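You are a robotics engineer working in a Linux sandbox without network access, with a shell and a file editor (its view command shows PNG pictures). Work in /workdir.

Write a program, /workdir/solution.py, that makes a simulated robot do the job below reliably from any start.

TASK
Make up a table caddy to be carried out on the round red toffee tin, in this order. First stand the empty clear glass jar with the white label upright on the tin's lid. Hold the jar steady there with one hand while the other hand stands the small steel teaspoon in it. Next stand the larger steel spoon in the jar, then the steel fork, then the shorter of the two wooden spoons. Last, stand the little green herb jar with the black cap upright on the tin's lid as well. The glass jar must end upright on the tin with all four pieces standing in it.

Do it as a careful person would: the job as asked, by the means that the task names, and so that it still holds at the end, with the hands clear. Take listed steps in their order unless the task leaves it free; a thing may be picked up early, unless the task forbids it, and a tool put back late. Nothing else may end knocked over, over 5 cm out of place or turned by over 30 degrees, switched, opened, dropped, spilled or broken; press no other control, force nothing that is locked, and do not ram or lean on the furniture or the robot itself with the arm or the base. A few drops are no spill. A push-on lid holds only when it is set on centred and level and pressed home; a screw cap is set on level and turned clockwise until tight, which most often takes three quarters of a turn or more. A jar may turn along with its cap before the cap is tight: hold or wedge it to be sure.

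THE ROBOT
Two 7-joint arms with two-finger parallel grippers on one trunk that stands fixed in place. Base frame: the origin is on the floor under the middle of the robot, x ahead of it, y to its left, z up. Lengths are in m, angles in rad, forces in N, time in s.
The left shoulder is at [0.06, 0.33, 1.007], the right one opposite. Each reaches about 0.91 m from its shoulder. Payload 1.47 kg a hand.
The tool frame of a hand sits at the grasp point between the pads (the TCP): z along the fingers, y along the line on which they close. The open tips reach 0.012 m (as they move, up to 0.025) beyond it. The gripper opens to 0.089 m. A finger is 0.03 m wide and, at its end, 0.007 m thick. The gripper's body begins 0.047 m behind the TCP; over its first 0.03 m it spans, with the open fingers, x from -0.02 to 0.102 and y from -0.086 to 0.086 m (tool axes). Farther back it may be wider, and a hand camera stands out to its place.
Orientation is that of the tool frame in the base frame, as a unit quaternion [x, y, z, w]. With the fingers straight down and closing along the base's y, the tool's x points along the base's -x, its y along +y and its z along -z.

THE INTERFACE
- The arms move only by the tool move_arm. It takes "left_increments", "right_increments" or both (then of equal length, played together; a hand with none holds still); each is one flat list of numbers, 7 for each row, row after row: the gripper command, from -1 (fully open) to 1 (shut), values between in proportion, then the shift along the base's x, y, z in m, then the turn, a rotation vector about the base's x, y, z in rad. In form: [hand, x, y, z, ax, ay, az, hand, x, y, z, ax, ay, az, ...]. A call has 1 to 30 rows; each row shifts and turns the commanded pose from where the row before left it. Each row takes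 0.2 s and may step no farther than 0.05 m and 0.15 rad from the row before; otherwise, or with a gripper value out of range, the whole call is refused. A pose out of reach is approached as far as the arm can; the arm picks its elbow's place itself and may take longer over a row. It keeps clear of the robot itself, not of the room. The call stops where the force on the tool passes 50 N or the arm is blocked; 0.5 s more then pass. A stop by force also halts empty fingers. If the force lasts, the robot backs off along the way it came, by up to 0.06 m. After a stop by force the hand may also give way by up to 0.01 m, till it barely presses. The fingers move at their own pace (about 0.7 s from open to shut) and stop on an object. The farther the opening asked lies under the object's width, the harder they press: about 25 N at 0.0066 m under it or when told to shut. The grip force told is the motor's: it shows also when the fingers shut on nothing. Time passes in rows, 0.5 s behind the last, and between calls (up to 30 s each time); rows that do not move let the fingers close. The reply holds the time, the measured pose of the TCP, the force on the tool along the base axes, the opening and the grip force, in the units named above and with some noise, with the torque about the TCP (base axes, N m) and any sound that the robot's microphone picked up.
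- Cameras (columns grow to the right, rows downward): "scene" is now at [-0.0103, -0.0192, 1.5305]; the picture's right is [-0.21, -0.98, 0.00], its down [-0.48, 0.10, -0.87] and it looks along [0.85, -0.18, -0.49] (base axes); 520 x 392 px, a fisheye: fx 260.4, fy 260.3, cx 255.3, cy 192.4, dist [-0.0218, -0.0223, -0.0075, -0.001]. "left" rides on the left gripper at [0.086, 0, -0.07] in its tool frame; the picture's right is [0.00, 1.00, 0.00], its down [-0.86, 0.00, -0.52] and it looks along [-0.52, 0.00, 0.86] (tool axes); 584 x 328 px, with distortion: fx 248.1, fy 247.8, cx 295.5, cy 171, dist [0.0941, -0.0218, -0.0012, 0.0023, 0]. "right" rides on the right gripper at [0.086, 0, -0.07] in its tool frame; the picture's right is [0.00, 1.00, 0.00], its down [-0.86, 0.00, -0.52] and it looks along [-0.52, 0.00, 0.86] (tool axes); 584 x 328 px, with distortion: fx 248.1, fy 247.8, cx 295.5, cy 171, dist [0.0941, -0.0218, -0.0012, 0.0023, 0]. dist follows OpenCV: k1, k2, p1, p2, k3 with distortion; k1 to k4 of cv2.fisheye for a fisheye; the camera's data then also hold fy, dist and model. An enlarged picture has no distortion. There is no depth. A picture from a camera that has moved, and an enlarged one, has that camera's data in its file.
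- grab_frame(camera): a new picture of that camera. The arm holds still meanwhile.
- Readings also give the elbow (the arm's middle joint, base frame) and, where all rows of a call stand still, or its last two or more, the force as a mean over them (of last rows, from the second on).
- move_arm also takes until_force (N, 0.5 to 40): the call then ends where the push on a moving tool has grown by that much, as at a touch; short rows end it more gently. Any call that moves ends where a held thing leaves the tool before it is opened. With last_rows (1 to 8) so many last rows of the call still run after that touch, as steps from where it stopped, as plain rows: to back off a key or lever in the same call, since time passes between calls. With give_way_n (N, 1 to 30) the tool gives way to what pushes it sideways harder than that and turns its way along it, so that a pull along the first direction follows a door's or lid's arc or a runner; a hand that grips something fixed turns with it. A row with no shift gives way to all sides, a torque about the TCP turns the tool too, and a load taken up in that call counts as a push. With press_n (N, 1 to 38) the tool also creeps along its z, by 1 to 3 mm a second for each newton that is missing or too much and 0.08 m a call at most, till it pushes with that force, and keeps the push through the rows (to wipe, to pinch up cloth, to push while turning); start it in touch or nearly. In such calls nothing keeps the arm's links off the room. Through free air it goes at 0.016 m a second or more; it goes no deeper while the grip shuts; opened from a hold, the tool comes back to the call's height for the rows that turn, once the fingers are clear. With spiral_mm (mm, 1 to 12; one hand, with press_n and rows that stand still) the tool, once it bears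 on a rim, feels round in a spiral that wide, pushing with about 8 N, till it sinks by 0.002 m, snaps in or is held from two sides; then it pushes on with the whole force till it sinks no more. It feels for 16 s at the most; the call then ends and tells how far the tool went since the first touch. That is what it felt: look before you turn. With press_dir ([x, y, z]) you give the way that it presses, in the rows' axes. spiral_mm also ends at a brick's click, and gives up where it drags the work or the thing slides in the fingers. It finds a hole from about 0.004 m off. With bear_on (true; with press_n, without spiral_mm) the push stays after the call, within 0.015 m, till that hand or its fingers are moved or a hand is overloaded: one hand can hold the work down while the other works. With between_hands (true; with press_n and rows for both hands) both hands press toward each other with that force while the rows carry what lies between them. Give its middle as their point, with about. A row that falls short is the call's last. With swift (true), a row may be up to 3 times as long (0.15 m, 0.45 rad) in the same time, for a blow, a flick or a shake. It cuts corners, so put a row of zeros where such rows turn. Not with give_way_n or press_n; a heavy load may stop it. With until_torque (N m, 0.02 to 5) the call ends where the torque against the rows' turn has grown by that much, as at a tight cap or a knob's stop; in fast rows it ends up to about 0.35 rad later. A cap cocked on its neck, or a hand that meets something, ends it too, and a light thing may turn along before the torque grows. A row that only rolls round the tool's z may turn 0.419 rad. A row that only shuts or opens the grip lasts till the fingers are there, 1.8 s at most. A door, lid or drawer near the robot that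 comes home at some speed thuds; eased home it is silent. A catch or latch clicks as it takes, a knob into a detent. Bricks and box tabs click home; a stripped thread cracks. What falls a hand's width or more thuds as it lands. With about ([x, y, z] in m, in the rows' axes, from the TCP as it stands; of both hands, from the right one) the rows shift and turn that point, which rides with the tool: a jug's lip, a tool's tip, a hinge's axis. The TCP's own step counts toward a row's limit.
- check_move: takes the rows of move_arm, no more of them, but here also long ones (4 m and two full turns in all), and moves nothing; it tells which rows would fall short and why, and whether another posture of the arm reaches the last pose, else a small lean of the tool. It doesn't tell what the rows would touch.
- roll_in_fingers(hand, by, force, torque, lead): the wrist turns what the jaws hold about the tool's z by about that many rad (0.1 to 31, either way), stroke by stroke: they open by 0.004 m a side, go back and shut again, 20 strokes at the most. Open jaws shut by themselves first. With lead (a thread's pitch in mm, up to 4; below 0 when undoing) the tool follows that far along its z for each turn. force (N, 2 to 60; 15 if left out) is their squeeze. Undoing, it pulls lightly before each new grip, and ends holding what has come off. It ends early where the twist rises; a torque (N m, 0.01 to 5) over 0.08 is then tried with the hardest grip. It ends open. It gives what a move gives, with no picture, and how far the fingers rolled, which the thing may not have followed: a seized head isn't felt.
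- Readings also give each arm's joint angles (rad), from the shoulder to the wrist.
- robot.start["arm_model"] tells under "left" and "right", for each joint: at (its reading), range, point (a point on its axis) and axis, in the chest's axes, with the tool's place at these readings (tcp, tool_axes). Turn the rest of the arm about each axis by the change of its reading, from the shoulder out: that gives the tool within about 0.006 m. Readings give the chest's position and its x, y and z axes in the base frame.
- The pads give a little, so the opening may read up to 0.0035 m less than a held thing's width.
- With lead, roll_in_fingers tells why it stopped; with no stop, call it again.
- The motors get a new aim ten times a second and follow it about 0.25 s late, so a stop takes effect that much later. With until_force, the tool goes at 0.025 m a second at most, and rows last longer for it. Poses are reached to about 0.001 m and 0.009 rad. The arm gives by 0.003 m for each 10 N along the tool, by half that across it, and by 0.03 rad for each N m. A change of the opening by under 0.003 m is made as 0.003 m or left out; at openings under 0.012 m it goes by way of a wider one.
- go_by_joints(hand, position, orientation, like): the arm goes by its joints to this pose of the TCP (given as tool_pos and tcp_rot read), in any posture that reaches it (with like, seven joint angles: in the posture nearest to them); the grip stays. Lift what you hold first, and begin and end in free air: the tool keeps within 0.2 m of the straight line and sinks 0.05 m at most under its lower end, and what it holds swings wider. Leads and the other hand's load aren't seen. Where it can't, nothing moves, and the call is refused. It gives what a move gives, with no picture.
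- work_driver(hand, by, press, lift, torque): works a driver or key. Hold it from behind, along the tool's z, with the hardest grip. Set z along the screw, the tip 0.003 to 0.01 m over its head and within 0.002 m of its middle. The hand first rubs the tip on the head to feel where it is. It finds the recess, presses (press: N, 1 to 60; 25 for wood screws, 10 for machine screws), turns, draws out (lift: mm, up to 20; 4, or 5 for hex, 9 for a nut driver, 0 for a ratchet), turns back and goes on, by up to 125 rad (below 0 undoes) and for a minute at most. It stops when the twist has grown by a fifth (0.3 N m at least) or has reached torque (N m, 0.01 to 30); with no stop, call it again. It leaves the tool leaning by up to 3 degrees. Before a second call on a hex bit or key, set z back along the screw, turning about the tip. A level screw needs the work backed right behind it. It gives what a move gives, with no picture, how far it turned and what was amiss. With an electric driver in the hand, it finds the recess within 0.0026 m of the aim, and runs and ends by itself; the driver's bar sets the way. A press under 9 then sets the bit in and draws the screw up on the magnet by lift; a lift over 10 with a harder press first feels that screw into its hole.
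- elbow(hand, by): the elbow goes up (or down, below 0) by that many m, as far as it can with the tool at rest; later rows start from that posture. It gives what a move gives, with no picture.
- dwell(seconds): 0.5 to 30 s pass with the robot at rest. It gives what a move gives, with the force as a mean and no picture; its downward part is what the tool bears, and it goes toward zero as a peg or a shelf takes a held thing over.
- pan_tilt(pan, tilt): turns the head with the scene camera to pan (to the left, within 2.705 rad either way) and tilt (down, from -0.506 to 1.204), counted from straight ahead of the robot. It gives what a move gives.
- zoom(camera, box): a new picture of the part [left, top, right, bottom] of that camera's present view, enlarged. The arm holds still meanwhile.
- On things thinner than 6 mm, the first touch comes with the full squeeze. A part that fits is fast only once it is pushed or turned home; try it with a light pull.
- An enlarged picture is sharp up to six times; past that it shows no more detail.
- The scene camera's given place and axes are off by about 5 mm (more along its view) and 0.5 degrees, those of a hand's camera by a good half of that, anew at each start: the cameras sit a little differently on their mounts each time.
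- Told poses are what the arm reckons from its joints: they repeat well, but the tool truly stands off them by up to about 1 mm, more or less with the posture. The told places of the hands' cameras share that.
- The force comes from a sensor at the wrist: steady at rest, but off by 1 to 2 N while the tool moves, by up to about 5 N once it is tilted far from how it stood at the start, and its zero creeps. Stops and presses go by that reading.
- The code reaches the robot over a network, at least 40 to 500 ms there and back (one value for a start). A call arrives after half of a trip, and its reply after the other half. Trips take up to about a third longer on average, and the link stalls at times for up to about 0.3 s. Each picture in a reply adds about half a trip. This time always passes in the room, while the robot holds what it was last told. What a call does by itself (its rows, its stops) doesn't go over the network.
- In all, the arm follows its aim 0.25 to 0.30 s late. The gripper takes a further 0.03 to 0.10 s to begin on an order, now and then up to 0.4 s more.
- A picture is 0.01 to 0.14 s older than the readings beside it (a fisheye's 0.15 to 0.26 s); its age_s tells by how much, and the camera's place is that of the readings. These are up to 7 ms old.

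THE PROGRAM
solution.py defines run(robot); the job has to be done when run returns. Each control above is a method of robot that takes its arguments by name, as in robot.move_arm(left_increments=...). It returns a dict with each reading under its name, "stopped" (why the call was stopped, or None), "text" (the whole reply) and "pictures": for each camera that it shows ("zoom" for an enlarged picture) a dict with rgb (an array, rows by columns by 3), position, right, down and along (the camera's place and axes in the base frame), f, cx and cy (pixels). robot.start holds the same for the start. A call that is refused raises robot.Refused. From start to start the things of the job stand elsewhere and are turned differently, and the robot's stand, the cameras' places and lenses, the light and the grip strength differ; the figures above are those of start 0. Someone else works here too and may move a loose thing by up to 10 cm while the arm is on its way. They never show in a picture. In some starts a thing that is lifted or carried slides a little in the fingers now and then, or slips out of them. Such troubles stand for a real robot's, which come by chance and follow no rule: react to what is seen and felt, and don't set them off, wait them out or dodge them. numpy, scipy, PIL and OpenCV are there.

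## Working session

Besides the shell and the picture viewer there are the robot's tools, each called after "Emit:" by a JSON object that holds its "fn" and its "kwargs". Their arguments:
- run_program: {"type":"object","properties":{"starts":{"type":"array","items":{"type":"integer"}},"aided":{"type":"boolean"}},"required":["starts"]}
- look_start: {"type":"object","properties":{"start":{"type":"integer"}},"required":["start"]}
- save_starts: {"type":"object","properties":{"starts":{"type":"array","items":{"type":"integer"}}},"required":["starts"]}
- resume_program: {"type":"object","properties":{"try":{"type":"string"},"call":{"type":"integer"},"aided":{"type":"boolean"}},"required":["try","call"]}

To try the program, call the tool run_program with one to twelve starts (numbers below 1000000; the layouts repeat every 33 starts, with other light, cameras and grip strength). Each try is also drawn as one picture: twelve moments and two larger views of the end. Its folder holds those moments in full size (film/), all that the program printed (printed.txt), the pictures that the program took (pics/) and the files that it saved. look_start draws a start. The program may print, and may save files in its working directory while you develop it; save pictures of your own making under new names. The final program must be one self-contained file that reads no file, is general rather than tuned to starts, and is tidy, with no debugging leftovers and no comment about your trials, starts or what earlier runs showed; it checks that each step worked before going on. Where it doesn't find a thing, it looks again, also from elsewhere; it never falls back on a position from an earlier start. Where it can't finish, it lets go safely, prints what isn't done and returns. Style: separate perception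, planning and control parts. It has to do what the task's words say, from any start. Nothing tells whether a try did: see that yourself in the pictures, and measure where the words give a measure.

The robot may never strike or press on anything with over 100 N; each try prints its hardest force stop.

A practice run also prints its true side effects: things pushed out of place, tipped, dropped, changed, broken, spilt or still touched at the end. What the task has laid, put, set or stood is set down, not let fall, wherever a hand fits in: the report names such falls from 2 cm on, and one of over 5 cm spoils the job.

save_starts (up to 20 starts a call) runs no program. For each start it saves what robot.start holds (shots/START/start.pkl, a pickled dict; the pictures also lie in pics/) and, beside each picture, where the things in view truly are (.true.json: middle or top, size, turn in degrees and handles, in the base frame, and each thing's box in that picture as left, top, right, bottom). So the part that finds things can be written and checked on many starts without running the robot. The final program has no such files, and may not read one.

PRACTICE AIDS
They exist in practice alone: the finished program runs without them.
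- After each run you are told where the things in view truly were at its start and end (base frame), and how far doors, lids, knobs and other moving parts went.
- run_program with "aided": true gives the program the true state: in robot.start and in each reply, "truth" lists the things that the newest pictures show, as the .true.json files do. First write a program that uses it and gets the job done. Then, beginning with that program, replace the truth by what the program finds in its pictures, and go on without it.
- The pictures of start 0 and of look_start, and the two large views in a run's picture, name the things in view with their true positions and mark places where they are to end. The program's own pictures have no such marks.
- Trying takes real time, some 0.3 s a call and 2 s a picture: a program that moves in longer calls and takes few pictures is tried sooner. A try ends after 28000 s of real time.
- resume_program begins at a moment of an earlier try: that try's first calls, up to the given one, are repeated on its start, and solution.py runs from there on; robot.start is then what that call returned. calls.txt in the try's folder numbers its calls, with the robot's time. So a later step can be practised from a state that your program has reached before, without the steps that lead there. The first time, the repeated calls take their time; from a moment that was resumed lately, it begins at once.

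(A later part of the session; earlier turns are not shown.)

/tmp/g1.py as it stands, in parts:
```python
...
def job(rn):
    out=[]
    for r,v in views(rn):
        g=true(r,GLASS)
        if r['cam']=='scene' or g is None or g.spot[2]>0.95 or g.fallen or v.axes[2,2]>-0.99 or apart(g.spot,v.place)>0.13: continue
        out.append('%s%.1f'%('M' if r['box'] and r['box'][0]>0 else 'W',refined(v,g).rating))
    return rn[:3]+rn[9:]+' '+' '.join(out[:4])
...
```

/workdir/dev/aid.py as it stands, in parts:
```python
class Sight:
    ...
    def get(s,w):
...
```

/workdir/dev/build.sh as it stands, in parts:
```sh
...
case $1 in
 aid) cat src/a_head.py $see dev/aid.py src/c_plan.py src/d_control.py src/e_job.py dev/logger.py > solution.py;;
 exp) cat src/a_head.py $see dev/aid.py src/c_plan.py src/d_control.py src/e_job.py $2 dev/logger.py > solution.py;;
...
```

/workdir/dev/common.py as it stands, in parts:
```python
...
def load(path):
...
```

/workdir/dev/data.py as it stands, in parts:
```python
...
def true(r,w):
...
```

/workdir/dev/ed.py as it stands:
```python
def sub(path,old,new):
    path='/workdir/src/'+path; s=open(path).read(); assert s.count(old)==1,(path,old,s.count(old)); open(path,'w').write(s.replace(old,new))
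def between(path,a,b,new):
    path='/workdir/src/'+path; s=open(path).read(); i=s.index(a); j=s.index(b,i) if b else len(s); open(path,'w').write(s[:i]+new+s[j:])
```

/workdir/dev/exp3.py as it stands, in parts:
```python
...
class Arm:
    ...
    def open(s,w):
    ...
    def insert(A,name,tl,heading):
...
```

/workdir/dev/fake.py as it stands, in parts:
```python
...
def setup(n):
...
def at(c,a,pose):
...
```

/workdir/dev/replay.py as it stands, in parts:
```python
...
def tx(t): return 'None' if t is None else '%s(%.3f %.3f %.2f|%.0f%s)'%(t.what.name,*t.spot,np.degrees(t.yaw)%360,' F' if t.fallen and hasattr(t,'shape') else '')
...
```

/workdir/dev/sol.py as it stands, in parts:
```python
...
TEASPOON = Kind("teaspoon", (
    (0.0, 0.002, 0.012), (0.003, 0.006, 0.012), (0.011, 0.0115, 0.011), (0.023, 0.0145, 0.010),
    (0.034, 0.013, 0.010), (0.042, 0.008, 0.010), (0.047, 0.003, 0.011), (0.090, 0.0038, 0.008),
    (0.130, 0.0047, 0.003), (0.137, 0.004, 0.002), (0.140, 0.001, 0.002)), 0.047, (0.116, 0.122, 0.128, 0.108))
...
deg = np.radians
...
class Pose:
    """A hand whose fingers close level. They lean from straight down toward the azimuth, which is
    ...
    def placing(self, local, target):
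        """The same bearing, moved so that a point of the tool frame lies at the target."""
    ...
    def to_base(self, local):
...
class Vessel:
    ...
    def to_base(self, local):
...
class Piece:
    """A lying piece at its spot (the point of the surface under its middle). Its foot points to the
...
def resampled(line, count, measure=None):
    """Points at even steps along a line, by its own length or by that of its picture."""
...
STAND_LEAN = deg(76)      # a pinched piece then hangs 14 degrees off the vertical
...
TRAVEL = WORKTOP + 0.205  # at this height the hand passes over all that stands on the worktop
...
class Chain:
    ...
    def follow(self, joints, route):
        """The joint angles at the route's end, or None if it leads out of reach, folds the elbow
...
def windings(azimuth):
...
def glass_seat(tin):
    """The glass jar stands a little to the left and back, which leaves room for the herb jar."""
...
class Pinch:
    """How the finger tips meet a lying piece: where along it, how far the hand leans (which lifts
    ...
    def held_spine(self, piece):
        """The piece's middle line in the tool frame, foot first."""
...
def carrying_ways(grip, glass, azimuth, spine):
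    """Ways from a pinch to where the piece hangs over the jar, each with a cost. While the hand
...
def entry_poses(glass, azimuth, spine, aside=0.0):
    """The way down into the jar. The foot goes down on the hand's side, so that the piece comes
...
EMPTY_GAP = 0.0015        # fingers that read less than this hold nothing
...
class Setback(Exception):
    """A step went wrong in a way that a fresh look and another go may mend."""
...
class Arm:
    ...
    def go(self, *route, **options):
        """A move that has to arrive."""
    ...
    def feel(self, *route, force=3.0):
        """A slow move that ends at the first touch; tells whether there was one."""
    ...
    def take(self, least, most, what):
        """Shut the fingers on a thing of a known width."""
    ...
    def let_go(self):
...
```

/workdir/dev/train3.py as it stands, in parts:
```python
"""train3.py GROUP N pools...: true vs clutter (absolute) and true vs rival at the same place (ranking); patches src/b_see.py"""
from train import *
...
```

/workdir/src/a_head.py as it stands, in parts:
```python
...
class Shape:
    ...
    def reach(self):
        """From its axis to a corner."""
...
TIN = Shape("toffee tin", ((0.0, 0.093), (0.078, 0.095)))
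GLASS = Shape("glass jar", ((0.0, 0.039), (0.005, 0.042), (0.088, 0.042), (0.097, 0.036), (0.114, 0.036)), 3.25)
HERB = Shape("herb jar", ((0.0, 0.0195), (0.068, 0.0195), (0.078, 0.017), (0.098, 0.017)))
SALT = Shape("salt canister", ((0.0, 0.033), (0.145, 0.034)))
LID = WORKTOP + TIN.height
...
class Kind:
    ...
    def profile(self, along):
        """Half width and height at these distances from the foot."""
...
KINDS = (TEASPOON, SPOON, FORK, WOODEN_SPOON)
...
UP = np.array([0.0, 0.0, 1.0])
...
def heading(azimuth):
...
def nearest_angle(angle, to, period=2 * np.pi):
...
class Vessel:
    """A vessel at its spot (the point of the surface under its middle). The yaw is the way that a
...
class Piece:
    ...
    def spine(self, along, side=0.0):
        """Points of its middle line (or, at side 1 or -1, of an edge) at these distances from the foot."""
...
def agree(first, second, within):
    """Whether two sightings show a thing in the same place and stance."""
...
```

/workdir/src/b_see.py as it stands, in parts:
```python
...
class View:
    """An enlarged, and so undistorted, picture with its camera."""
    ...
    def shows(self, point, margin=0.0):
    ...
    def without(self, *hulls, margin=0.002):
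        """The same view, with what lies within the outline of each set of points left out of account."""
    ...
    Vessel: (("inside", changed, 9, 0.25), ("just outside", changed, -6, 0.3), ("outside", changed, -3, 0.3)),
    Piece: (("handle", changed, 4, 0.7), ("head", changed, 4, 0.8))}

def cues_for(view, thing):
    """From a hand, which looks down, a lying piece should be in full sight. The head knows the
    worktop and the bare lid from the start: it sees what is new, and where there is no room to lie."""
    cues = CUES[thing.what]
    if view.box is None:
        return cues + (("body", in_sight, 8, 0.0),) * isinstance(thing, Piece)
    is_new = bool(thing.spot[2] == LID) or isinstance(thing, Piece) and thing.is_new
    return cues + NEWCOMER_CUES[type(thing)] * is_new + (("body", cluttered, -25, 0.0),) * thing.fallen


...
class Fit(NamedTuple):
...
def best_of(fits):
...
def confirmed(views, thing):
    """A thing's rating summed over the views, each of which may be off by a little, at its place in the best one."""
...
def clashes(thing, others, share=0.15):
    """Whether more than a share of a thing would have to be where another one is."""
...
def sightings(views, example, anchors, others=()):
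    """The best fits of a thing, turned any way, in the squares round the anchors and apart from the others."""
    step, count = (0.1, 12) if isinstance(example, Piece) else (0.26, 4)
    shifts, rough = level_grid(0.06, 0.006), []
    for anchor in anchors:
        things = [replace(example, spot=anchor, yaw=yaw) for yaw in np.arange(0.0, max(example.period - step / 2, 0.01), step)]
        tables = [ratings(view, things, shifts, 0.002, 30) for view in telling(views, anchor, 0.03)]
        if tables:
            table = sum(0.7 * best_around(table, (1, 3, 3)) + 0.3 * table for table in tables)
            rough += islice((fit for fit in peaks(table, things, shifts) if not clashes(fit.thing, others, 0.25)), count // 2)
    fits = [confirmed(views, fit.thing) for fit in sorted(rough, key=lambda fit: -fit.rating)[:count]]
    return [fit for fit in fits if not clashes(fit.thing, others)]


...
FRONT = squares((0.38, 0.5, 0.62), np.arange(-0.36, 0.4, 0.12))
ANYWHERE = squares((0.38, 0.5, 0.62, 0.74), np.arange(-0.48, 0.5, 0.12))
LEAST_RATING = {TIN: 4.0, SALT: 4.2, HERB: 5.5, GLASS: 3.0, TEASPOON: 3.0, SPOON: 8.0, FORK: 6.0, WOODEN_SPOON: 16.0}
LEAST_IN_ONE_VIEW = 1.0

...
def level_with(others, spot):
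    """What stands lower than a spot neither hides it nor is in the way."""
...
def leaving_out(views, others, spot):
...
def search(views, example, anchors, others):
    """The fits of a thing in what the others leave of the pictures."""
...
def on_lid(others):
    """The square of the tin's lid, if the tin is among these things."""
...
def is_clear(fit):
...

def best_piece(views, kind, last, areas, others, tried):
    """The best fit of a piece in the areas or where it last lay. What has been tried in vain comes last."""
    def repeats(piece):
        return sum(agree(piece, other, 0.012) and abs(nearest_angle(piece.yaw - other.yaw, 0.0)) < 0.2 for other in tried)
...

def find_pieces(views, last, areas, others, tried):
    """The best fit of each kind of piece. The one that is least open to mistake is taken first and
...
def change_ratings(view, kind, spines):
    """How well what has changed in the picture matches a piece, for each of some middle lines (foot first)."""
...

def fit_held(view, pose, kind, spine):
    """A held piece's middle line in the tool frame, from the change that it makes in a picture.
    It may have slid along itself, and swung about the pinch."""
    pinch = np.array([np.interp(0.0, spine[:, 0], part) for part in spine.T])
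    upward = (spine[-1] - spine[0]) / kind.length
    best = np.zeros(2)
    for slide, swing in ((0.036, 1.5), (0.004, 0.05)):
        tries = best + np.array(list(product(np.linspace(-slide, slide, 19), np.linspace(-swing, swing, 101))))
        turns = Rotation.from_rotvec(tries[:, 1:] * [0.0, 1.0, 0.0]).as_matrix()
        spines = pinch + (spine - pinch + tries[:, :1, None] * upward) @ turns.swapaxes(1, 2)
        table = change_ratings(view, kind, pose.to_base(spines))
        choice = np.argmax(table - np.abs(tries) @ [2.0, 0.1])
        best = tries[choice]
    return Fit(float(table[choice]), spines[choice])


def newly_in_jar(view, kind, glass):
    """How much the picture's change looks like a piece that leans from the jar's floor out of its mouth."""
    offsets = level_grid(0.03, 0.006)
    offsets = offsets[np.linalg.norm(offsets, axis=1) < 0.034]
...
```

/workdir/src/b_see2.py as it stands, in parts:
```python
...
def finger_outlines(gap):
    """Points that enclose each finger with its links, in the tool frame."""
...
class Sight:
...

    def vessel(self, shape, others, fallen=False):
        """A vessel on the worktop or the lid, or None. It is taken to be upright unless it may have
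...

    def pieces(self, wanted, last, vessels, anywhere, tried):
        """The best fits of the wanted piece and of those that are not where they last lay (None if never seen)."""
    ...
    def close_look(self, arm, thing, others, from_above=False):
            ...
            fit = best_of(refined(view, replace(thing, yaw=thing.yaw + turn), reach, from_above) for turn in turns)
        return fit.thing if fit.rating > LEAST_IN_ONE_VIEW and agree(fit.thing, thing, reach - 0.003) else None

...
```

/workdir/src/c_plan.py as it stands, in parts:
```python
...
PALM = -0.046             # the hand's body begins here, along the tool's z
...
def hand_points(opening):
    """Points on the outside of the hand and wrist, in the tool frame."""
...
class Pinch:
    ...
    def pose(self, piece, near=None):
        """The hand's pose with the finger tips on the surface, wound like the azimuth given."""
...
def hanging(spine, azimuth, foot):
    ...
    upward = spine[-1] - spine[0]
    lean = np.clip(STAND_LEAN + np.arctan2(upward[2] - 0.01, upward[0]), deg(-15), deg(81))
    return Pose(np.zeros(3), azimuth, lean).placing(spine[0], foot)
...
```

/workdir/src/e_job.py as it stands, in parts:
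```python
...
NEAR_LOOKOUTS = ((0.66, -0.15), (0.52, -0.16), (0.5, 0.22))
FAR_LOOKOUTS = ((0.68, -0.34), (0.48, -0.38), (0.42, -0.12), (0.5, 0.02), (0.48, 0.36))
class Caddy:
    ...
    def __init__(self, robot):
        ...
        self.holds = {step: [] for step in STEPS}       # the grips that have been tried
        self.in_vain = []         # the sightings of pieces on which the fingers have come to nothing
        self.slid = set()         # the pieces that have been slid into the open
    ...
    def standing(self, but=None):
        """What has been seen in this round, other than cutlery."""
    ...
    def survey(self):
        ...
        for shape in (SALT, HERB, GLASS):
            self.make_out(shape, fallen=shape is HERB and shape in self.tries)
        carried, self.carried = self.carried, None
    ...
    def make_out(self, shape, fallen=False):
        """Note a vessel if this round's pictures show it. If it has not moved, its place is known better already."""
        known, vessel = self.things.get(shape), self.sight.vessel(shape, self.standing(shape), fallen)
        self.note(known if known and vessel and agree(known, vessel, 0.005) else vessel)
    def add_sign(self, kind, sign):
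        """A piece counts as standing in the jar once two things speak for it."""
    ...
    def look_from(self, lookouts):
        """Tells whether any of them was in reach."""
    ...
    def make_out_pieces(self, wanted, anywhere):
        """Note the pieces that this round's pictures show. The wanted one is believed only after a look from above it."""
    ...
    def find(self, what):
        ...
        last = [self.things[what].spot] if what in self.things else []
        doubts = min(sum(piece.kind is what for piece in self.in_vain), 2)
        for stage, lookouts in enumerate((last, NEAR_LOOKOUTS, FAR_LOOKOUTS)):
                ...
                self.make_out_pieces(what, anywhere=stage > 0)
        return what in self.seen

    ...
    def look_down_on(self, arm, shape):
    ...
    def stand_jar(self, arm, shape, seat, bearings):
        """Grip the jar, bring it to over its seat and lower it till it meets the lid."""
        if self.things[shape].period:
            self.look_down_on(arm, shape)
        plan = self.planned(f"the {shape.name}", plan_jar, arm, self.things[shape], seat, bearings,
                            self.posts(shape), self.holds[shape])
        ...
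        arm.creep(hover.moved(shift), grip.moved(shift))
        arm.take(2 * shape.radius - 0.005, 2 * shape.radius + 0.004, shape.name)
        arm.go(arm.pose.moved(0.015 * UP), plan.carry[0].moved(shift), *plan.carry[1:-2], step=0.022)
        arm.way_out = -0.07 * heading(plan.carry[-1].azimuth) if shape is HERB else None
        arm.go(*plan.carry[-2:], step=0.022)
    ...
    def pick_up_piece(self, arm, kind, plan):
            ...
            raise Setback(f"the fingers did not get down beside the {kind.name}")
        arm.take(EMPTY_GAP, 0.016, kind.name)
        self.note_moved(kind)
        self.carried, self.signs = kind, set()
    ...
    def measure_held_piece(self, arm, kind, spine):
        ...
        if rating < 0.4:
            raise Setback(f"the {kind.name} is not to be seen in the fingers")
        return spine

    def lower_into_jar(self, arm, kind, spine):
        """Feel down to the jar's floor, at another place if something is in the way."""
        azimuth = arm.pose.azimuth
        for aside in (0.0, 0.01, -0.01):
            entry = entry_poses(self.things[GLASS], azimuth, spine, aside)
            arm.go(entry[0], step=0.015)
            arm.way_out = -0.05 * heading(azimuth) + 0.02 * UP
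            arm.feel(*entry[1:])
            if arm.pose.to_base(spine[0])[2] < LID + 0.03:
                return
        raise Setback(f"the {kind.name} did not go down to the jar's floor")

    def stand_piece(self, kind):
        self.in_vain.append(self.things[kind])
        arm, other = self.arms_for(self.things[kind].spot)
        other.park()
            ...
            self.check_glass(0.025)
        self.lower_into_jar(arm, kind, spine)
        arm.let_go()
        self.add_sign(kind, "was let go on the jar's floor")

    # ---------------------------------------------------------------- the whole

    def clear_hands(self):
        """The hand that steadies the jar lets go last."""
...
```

```bash
cd /workdir/dev; sed -i "s/or g.spot\[2\]>0.95 or g.fallen/or g.spot[2]<0.95 or not(r['box'] and r['box'][0]>0)/" /tmp/g1.py; python3 /tmp/g1.py; cat > /tmp/e1.py <<'E'
import sys; sys.path.insert(0,'/workdir/dev')
from sol import *
# lowest foot height over the floor for the teaspoon, by pinch and hand lean
def dense():
    P=[(x,y,z) for x in(-0.015,0,0.015) for y in(-0.012,0,0.012) for z in np.arange(-0.047,0.0251,0.002)]
    P+=[(-0.02,y,z) for y in np.arange(-0.05,0.051,0.005) for z in np.arange(-0.08,-0.046,0.002)]
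    return np.array(P)
H=dense(); pc=Piece(TEASPOON,np.array([0,0,0.91]),0.0)
for pl in (-0.4,-0.2,0,0.15,0.3):
  for along in (0.116,0.128):
    sp=Pinch(along,pl).held_spine(pc); up=sp[-1]-sp[0]; out=[]
    for cap in (81,88,92):
      for back in (0.019,0.024):
        lean=np.clip(STAND_LEAN+np.arctan2(up[2]-0.01,up[0]),deg(-15),deg(cap))
        for h in np.arange(0.06,0.003,-0.001):
            P=Pose(np.zeros(3),0.0,lean).placing(sp[0],np.array([-np.interp(h,[0,0.06],[back,0.013]),0,h])); X=np.vstack([P.to_base(H),P.to_base(resampled(sp,40))]); r=np.hypot(X[:,0],X[:,1])
            if ((X[:,2]<0.114)&(r>0.032)&(r<0.04)).any(): break
        out.append('%d:%.0f'%(np.degrees(lean),(h-0.004)*1e3))
    print(pl,along,out)
E
python3 /tmp/e1.py
```

```text
0123 M6.9 M7.4 M7.5 M7.6 | 0133  | 01413  | 01470 M8.9 M6.9 M8.1 M7.8 | 01511 M8.6 | 01513 M7.2 M7.1 M7.4 M7.2 | 01519 M7.4 M7.3 | 01572 M7.4 M7.3 M7.5 M7.8 | 01611 M8.7 M8.5 M8.6 M8.3 | 01619 M7.4 M7.2 M8.0 M7.3 | 0163 M7.2 | 01672 M7.8 M6.3 | 017100  | 017101 M8.1 | 017104 M6.7 M7.3 | 017106 M7.6 | 017107 M8.2 | 017108 M7.9 M7.7 M7.1 M7.3 | 018100 M7.5 M7.6 M8.2 M8.1 | 018108 M6.7 | 018113 M6.9 M6.7 M6.7 M6.7 | 018115  | 018117 M7.0 | 018120 M7.6 M7.1 M6.9 | 018121 M7.5 | 018123 M8.7
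-0.4 0.116 ['53:-0', '53:-0', '53:-0', '53:-0', '53:-0', '53:-0']
-0.4 0.128 ['53:-0', '53:-0', '53:-0', '53:-0', '53:-0', '53:-0']
-0.2 0.116 ['64:-0', '64:-0', '64:-0', '64:-0', '64:-0', '64:-0']
-0.2 0.128 ['64:-0', '64:-0', '64:-0', '64:-0', '64:-0', '64:-0']
0 0.116 ['76:2', '76:3', '76:2', '76:3', '76:2', '76:3']
0 0.128 ['76:-0', '76:-0', '76:-0', '76:-0', '76:-0', '76:-0']
0.15 0.116 ['81:8', '81:9', '84:10', '84:10', '84:10', '84:10']
0.15 0.128 ['81:-0', '81:-0', '84:-0', '84:-0', '84:-0', '84:-0']
0.3 0.116 ['81:24', '81:24', '88:15', '88:15', '92:17', '92:17']
0.3 0.128 ['81:22', '81:16', '88:6', '88:4', '92:5', '92:5']
```

```bash
cd /workdir/dev; python3 - <<'E'
from ed import *
# newcomers, thresholds
sub('b_see.py','Piece: (("handle", changed, 4, 0.7), ("head", changed, 4, 0.8))}','Piece: (("handle", changed, 10, 0.55), ("head", changed, 14, 0.65))}')
sub('b_see.py','''        return cues + (("body", in_sight, 8, 0.0),) * isinstance(thing, Piece)
''','''        return cues + (("body", in_sight, 3 if thing.is_new else 8, 0.0),) if isinstance(thing, Piece) else cues
''')
sub('b_see.py','''    """From a hand, which looks down, a lying piece should be in full sight. The head knows the
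    worktop and the bare lid from the start: it sees what is new, and where there is no room to lie."""
''','''    """From a hand, which looks down, a lying piece should be in full sight; that says less for one
    that may be anywhere. The head knows the worktop and the bare lid from the start: it sees what
    is new, and where there is no room to lie."""
''')
sub('b_see.py','GLASS: 3.0, TEASPOON: 3.0','GLASS: 1.8, TEASPOON: 3.0')
sub('b_see.py','LEAST_IN_ONE_VIEW = 1.0','LEAST_IN_ONE_VIEW, LEAST_FROM_ABOVE = 1.0, 3.2')
sub('b_see.py','(0.1, 12) if isinstance(example, Piece) else (0.26, 4)','(0.1, 12) if isinstance(example, Piece) else (0.26, 6)')
between('b_see.py','def best_piece(','def find_pieces(','''def likeliest(fits, tried):
    """The best of the fits. Sightings like those that have been tried in vain count for less."""
    def is_like(thing, other):
        return agree(thing, other, 0.015) and (isinstance(thing, Vessel) or abs(nearest_angle(thing.yaw - other.yaw, 0.0)) < 0.2)

    return max(fits, key=lambda fit: (is_clear(fit), fit.rating - 3.0 * sum(is_like(fit.thing, other) for other in tried)),
               default=best_of([]))


def best_piece(views, kind, last, areas, others, tried):
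    """The best fit of a piece in the areas or where it last lay, within the head's field of view."""
    fits = [fit for anchors in areas for fit in search(views, last or Piece(kind, np.zeros(3), 0.0), anchors, others)
            if any(view.box is not None and view.shows(fit.thing.spot, -0.04) for view in views)]
    if last and not clashes(last, level_with(others, last.spot)):
        fits.append(confirmed(leaving_out(views, others, last.spot), replace(last, is_new=False)))
    return likeliest(fits, tried)


''')
between('b_see.py','def fit_held(','def newly_in_jar(','''def fit_held(view, pose, kind, spine):
    """A held piece's middle line in the tool frame, from the change that it makes in a picture.
    It may have slid along itself, and swung about the pinch."""
    body = hand_points(0.01)[hand_points(0.01)[:, 2] < PALM]
    view = view.without(*(pose.to_base(part) for part in (body, *finger_outlines(0.01))))
    pinch = np.array([np.interp(0.0, spine[:, 0], part) for part in spine.T])
    upward = (spine[-1] - spine[0]) / kind.length
    best = np.zeros(2)
    for slide, swing in ((0.08, 1.5), (0.004, 0.05)):
        tries = best + np.array(list(product(np.linspace(-slide, slide, 41), np.linspace(-swing, swing, 101))))
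        turns = Rotation.from_rotvec(tries[:, 1:] * [0.0, 1.0, 0.0]).as_matrix()
        spines = pinch + (spine - pinch + tries[:, :1, None] * upward) @ turns.swapaxes(1, 2)
        table = change_ratings(view, kind, pose.to_base(spines))
        choice = np.argmax(table - np.abs(tries) @ [1.5, 0.1])
        best = tries[choice]
    return Fit(float(table[choice]), spines[choice])


''')
between('b_see2.py','    def vessel(self','    def pieces(self','''    def vessel(self, shape, others, fallen, tried):
        """A vessel on the worktop or the lid, or None. It is taken to be upright unless it may have
        fallen. Clear glass is too faint for the head to find on the worktop."""
        others = [thing for thing in others if isinstance(thing, Vessel)]
        views = self.hand_views + self.head_views * (shape is not GLASS)
        places = [(views, FRONT if shape is HERB and not fallen else ANYWHERE)]
        if shape in (GLASS, HERB):
            places += [([*self.hand_views, self.lid_view], lid) for lid in on_lid(others)]
        fit = likeliest([fit for (views, anchors), lying in product(places, {False, fallen})
                         for fit in search(views, Vessel(shape, np.zeros(3), 0.0, lying), anchors, others)], tried)
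        return fit.thing if is_clear(fit) else None

''')
sub('b_see2.py','''        return fit.thing if fit.rating > LEAST_IN_ONE_VIEW and agree''','''        least = LEAST_FROM_ABOVE if from_above else LEAST_IN_ONE_VIEW
        return fit.thing if fit.rating > least and agree''')
sub('c_plan.py','deg(-15), deg(81))','deg(-15), deg(88))')
E
grep -n "def hand_points" -B3 ../src/c_plan.py | head; python3 - <<'E'
import sys; sys.path.insert(0,'/workdir/dev')
from data import *
for rn in ('018_start113','018_start115','017_start104'):
    for r,v in views(rn)[:4]:
        if 'scan' in r['fn']:
            h,w=v.visible.shape; C=[]
            for px in ((0,h),(w,h),(w,0),(0,0)):
                d=np.r_[(np.array(px)-v.centre)/v.focal,1]@v.axes; C.append((v.place+d*(0.91-v.place[2])/d[2])[:2].round(2).tolist())
            print(rn,r['box'],C)
E
```

```text
21-
22-
23-@lru_cache(maxsize=None)
24:def hand_points(opening):
018_start113 [217, 99, 388, 270] [[0.27, 0.1], [0.27, -0.38], [1.4, -0.86], [1.4, 0.23]]
018_start113 [90, 120, 260, 290] [[0.18, 0.46], [0.18, -0.01], [1.17, -0.02], [1.17, 1.02]]
018_start115 [217, 100, 388, 271] [[0.27, 0.1], [0.26, -0.38], [1.41, -0.87], [1.4, 0.22]]
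018_start115 [90, 121, 260, 291] [[0.18, 0.45], [0.18, -0.01], [1.18, -0.03], [1.17, 1.01]]
017_start104 [217, 100, 388, 271] [[0.26, 0.1], [0.26, -0.38], [1.39, -0.86], [1.38, 0.22]]
017_start104 [90, 121, 260, 291] [[0.18, 0.45], [0.18, -0.01], [1.16, -0.03], [1.15, 0.99]]
```

```bash
cd /workdir/dev; python3 - <<'E'
from ed import *
sub('e_job.py','''        self.in_vain = []         # the sightings of pieces on which the fingers have come to nothing''','''        self.in_vain = []         # the sightings that have come to nothing since a thing was last in the fingers''')
sub('e_job.py','''            self.make_out(shape, fallen=shape is HERB and shape in self.tries)''','''            self.make_out(shape, fallen=shape is HERB and bool(self.holds[HERB]))''')
sub('e_job.py','''self.sight.vessel(shape, self.standing(shape), fallen)''','''self.sight.vessel(shape, self.standing(shape), fallen, self.in_vain)''')
between('e_job.py','        doubts = min(','        return what in self.seen','''        doubts = min(sum(thing.what is what for thing in self.in_vain), 2)
        for stage, lookouts in enumerate((last, NEAR_LOOKOUTS, FAR_LOOKOUTS)):
            if what in self.seen or not len(lookouts):
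                continue
            self.look_from(lookouts)
            if stage < doubts:
                continue
            if isinstance(what, Shape):
                self.make_out(what, fallen=bool(self.holds.get(what)))
            if isinstance(what, Kind) or not any(kind in self.things for kind in KINDS):
                self.make_out_pieces(what, anywhere=stage > 0)
''')
sub('e_job.py','''        if self.things[shape].period:
            self.look_down_on(arm, shape)
''','''        self.in_vain.append(self.things[shape])
        if self.things[shape].period:
            self.look_down_on(arm, shape)
''')
sub('e_job.py','''2 * shape.radius + 0.004, shape.name)
''','''2 * shape.radius + 0.004, shape.name)
        self.in_vain.clear()
''')
sub('e_job.py','''        arm.take(EMPTY_GAP, 0.016, kind.name)
''','''        arm.take(2 * kind.profile(plan.pinch.along)[0] - 0.003, 0.016, f"{kind.name}'s handle")
''')
between('e_job.py','    def lower_into_jar(','    def stand_piece(','''    def lower_into_jar(self, arm, kind, spine):
        """Feel down to the jar's floor, at another place if something is in the way. The hand does
        not fit into the jar, so it is enough if the foot is near the floor when the fingers meet the rim."""
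        azimuth = arm.pose.azimuth
        for aside in (0.0, 0.01, -0.01):
            entry = entry_poses(self.things[GLASS], azimuth, spine, aside)
            arm.go(entry[0], step=0.015)
            arm.way_out = -0.05 * heading(azimuth) + 0.02 * UP
            arm.feel(*entry[1:])
            is_at_rim = arm.pose.point[2] < LID + GLASS.height + 0.028
            if arm.pose.to_base(spine[0])[2] < LID + (0.042 if is_at_rim else 0.03):
                return
        raise Setback(f"the {kind.name} did not go down to the jar's floor")

''')
sub('e_job.py','''        self.lower_into_jar(arm, kind, spine)
        arm.let_go()
        self.add_sign(kind, "was let go on the jar's floor")
''','''        try:
            self.lower_into_jar(arm, kind, spine)
            arm.let_go()
        finally:
            if not arm.trail:
                self.add_sign(kind, "left the fingers at the jar")
''')
sub('e_job.py','''            raise Setback(f"the {kind.name} is not to be seen in the fingers")
''','''            raise Setback(f"the {kind.name} is not to be seen in the fingers")
        if np.linalg.norm(spine[0, :2]) < GLASS.height - 0.025:
            raise Setback(f"the {kind.name} is held too short to reach the jar's floor")
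''')
E
./build.sh log; cat > /tmp/h3.py <<'E'
import sys,pickle,glob,time; sys.path.insert(0,'/workdir/dev')
from data import *
KK={k.name:k for k in KINDS}
for f in sorted(glob.glob('/tmp/held_*.pkl')):
    for o in pickle.load(open(f,'rb')):
        mk=lambda rgb:View(dict(position=o['place'],right=o['axes'][0],down=o['axes'][1],along=o['axes'][2],f=o['f'],cx=o['c'][0],cy=o['c'][1],rgb=rgb))
        v=mk(o['rgb']); v.earlier=mk(o['then']); P=Pose(*o['pose']); t0=time.time(); g=fit_held(v,P,KK[o['kind']],o['spine'])
        print(o['run'],o['n'],o['kind'][:3],'%.2f'%g.rating,'err',((P.to_base(g.thing)[4]-o['T'][0]['centre'])*1e3).round(),'old',((P.to_base(o['fit'])[4]-o['T'][0]['centre'])*1e3).round(),'hang %.3f'%np.linalg.norm(g.thing[0,:2]),'%.1fs'%(time.time()-t0))
E
python3 /tmp/h3.py
```

```text
018_start100 78 tea 0.59 err [-1. -1.  2.] old [-1. -1.  4.] hang 0.105 0.1s
018_start100 161 tea 0.73 err [-1.  1. 10.] old [-1.  1. 10.] hang 0.101 0.1s
018_start100 184 spo 0.76 err [ 2.  2. -3.] old [ 2.  2. -4.] hang 0.143 0.1s
018_start100 206 for 0.71 err [  2.   0. -13.] old [  2.   0. -12.] hang 0.150 0.1s
018_start100 227 sho 0.96 err [ 0. -3. -2.] old [-1. -2.  1.] hang 0.164 0.1s
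018_start113 105 tea 0.51 err [-1. -1.  9.] old [-1. -0.  9.] hang 0.102 0.1s
018_start113 180 tea 0.62 err [-4. -7. -3.] old [-4. -7. -2.] hang 0.107 0.1s
018_start113 222 tea 0.46 err [-0.  2.  5.] old [0. 3. 6.] hang 0.106 0.1s
018_start117 62 tea 0.64 err [-2. -1. 10.] old [-2. -1. 10.] hang 0.112 0.1s
018_start117 86 spo 0.69 err [ 2. -1. -3.] old [-22.  44. -23.] hang 0.082 0.1s
018_start117 115 spo 0.75 err [-1.  2.  3.] old [-2.  2.  1.] hang 0.132 0.1s
018_start117 137 for 0.79 err [-2. -0.  1.] old [-1. -0. -3.] hang 0.135 0.1s
018_start117 160 sho 0.95 err [-0. -1. -6.] old [-0. -1. -0.] hang 0.168 0.1s
```

```bash
cd /workdir/dev; python3 - <<'E'
from ed import *
sub('b_see.py','''    body = hand_points(0.01)[hand_points(0.01)[:, 2] < PALM]
    view = view.without(*(pose.to_base(part) for part in (body, *finger_outlines(0.01))))
''','''    hand = hand_points(0.01)
    view = view.without(pose.to_base(hand[hand[:, 2] < PALM]))
''')
E
./build.sh log; python3 /tmp/h3.py; cat > /tmp/g2.py <<'E'
import sys; sys.path.insert(0,'/workdir/dev')
from data import *
from replay import tx
V=views('018_start115'); r=[r for r,v in V if r['n']==33][0]; O=[true(r,w) for w in (TIN,SALT,HERB)]
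for last in (21,33):
    H=[v for r,v in V if r['cam']!='scene' and 15<r['n']<=last]
    for lying in (False,True): print(last,[('%.1f'%f.rating,tx(f.thing)[9:]) for f in search(H,Vessel(GLASS,np.zeros(3),0.0,lying),ANYWHERE,O)])
E
python3 /tmp/g2.py; python3 - <<'E'
import sys; sys.path.insert(0,'/workdir/dev')
from fake import *
# can the arm follow the whole way with a leaning pinch on the teaspoon?
for n in (0,4,6,9,14,16):
    F,c,S=setup(n); T=c.things; R=c.right; T[GLASS]=Vessel(GLASS,glass_seat(T[TIN]),0.0); at(c,R,R.rest); o=[]
    for yaw in (0,60,120,180,240,300):
        pc=Piece(TEASPOON,np.array([0.6,-0.19,0.91])+F.off*[1,1,0],deg(yaw)); pin=Pinch(0.116,0.3); sp=pin.held_spine(pc); ok=0
        for az,sw in product(windings(pin.pose(pc).azimuth),deg([62,72])):
            hv,g=pin.reach(pc,az)
            for cost,carry in carrying_ways(g,T[GLASS],sw,sp):
                q=R.chain.follow(R.joints,[R.pose,g.at(TRAVEL),hv,g,*carry,*entry_poses(T[GLASS],sw,sp)[:3]]); ok+=q is not None
        o.append(ok)
    print(n,o)
E
```

```text
018_start100 78 tea 0.66 err [-1. -1.  4.] old [-1. -1.  4.] hang 0.101 0.1s
018_start100 161 tea 0.81 err [-1.  1. 10.] old [-1.  1. 10.] hang 0.101 0.1s
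018_start100 184 spo 0.83 err [ 2.  2. -3.] old [ 2.  2. -4.] hang 0.143 0.1s
018_start100 206 for 0.74 err [  2.   0. -12.] old [  2.   0. -12.] hang 0.150 0.1s
018_start100 227 sho 1.00 err [-1. -2.  1.] old [-1. -2.  1.] hang 0.162 0.1s
018_start113 105 tea 0.62 err [-1. -0. 10.] old [-1. -0.  9.] hang 0.102 0.1s
018_start113 180 tea 0.76 err [-4. -7. -3.] old [-4. -7. -2.] hang 0.106 0.1s
018_start113 222 tea 0.61 err [-0.  2.  6.] old [0. 3. 6.] hang 0.106 0.1s
018_start117 62 tea 0.84 err [-2. -1. 10.] old [-2. -1. 10.] hang 0.112 0.1s
018_start117 86 spo 0.77 err [ 2. -1. -2.] old [-22.  44. -23.] hang 0.081 0.1s
018_start117 115 spo 0.76 err [-2.  2.  1.] old [-2.  2.  1.] hang 0.134 0.1s
018_start117 137 for 0.84 err [-1. -0. -4.] old [-1. -0. -3.] hang 0.139 0.1s
018_start117 160 sho 0.97 err [-0. -1. -0.] old [-0. -1. -0.] hang 0.162 0.1s
21 [('2.1', '(0.536 -0.295 0.91|76)'), ('3.9', '(0.731 -0.140 0.91|87)'), ('2.4', '(0.743 0.021 0.91|45)'), ('2.4', '(0.743 0.021 0.91|45)'), ('2.1', '(0.517 -0.294 0.91|16)'), ('-3.1', '(0.773 0.114 0.91|18)')]
21 [('3.1', '(0.669 0.138 0.91|89 F)'), ('3.7', '(0.662 0.262 0.91|269 F)'), ('2.3', '(0.688 0.239 0.91|250 F)'), ('1.4', '(0.769 0.210 0.91|91 F)'), ('2.0', '(0.684 0.151 0.91|97 F)'), ('1.4', '(0.769 0.221 0.91|91 F)')]
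33 [('2.4', '(0.495 -0.348 0.91|60)'), ('-4.3', '(0.538 -0.298 0.91|56)'), ('3.9', '(0.731 -0.140 0.91|87)'), ('2.4', '(0.743 0.021 0.91|45)'), ('2.4', '(0.743 0.021 0.91|45)'), ('3.0', '(0.503 -0.358 0.91|11)')]
33 [('-0.3', '(0.357 -0.286 0.91|359 F)'), ('-0.3', '(0.357 -0.286 0.91|359 F)'), ('2.8', '(0.356 -0.235 0.91|5 F)'), ('3.7', '(0.662 0.262 0.91|269 F)'), ('3.1', '(0.655 -0.511 0.91|268 F)'), ('2.3', '(0.688 0.239 0.91|250 F)')]
0 [0, 0, 18, 18, 18, 18]
4 [36, 18, 18, 18, 18, 18]
6 [36, 18, 18, 18, 18, 18]
9 [36, 18, 18, 18, 18, 18]
14 [36, 17, 17, 16, 18, 16]
16 [15, 18, 18, 18, 18, 16]
```

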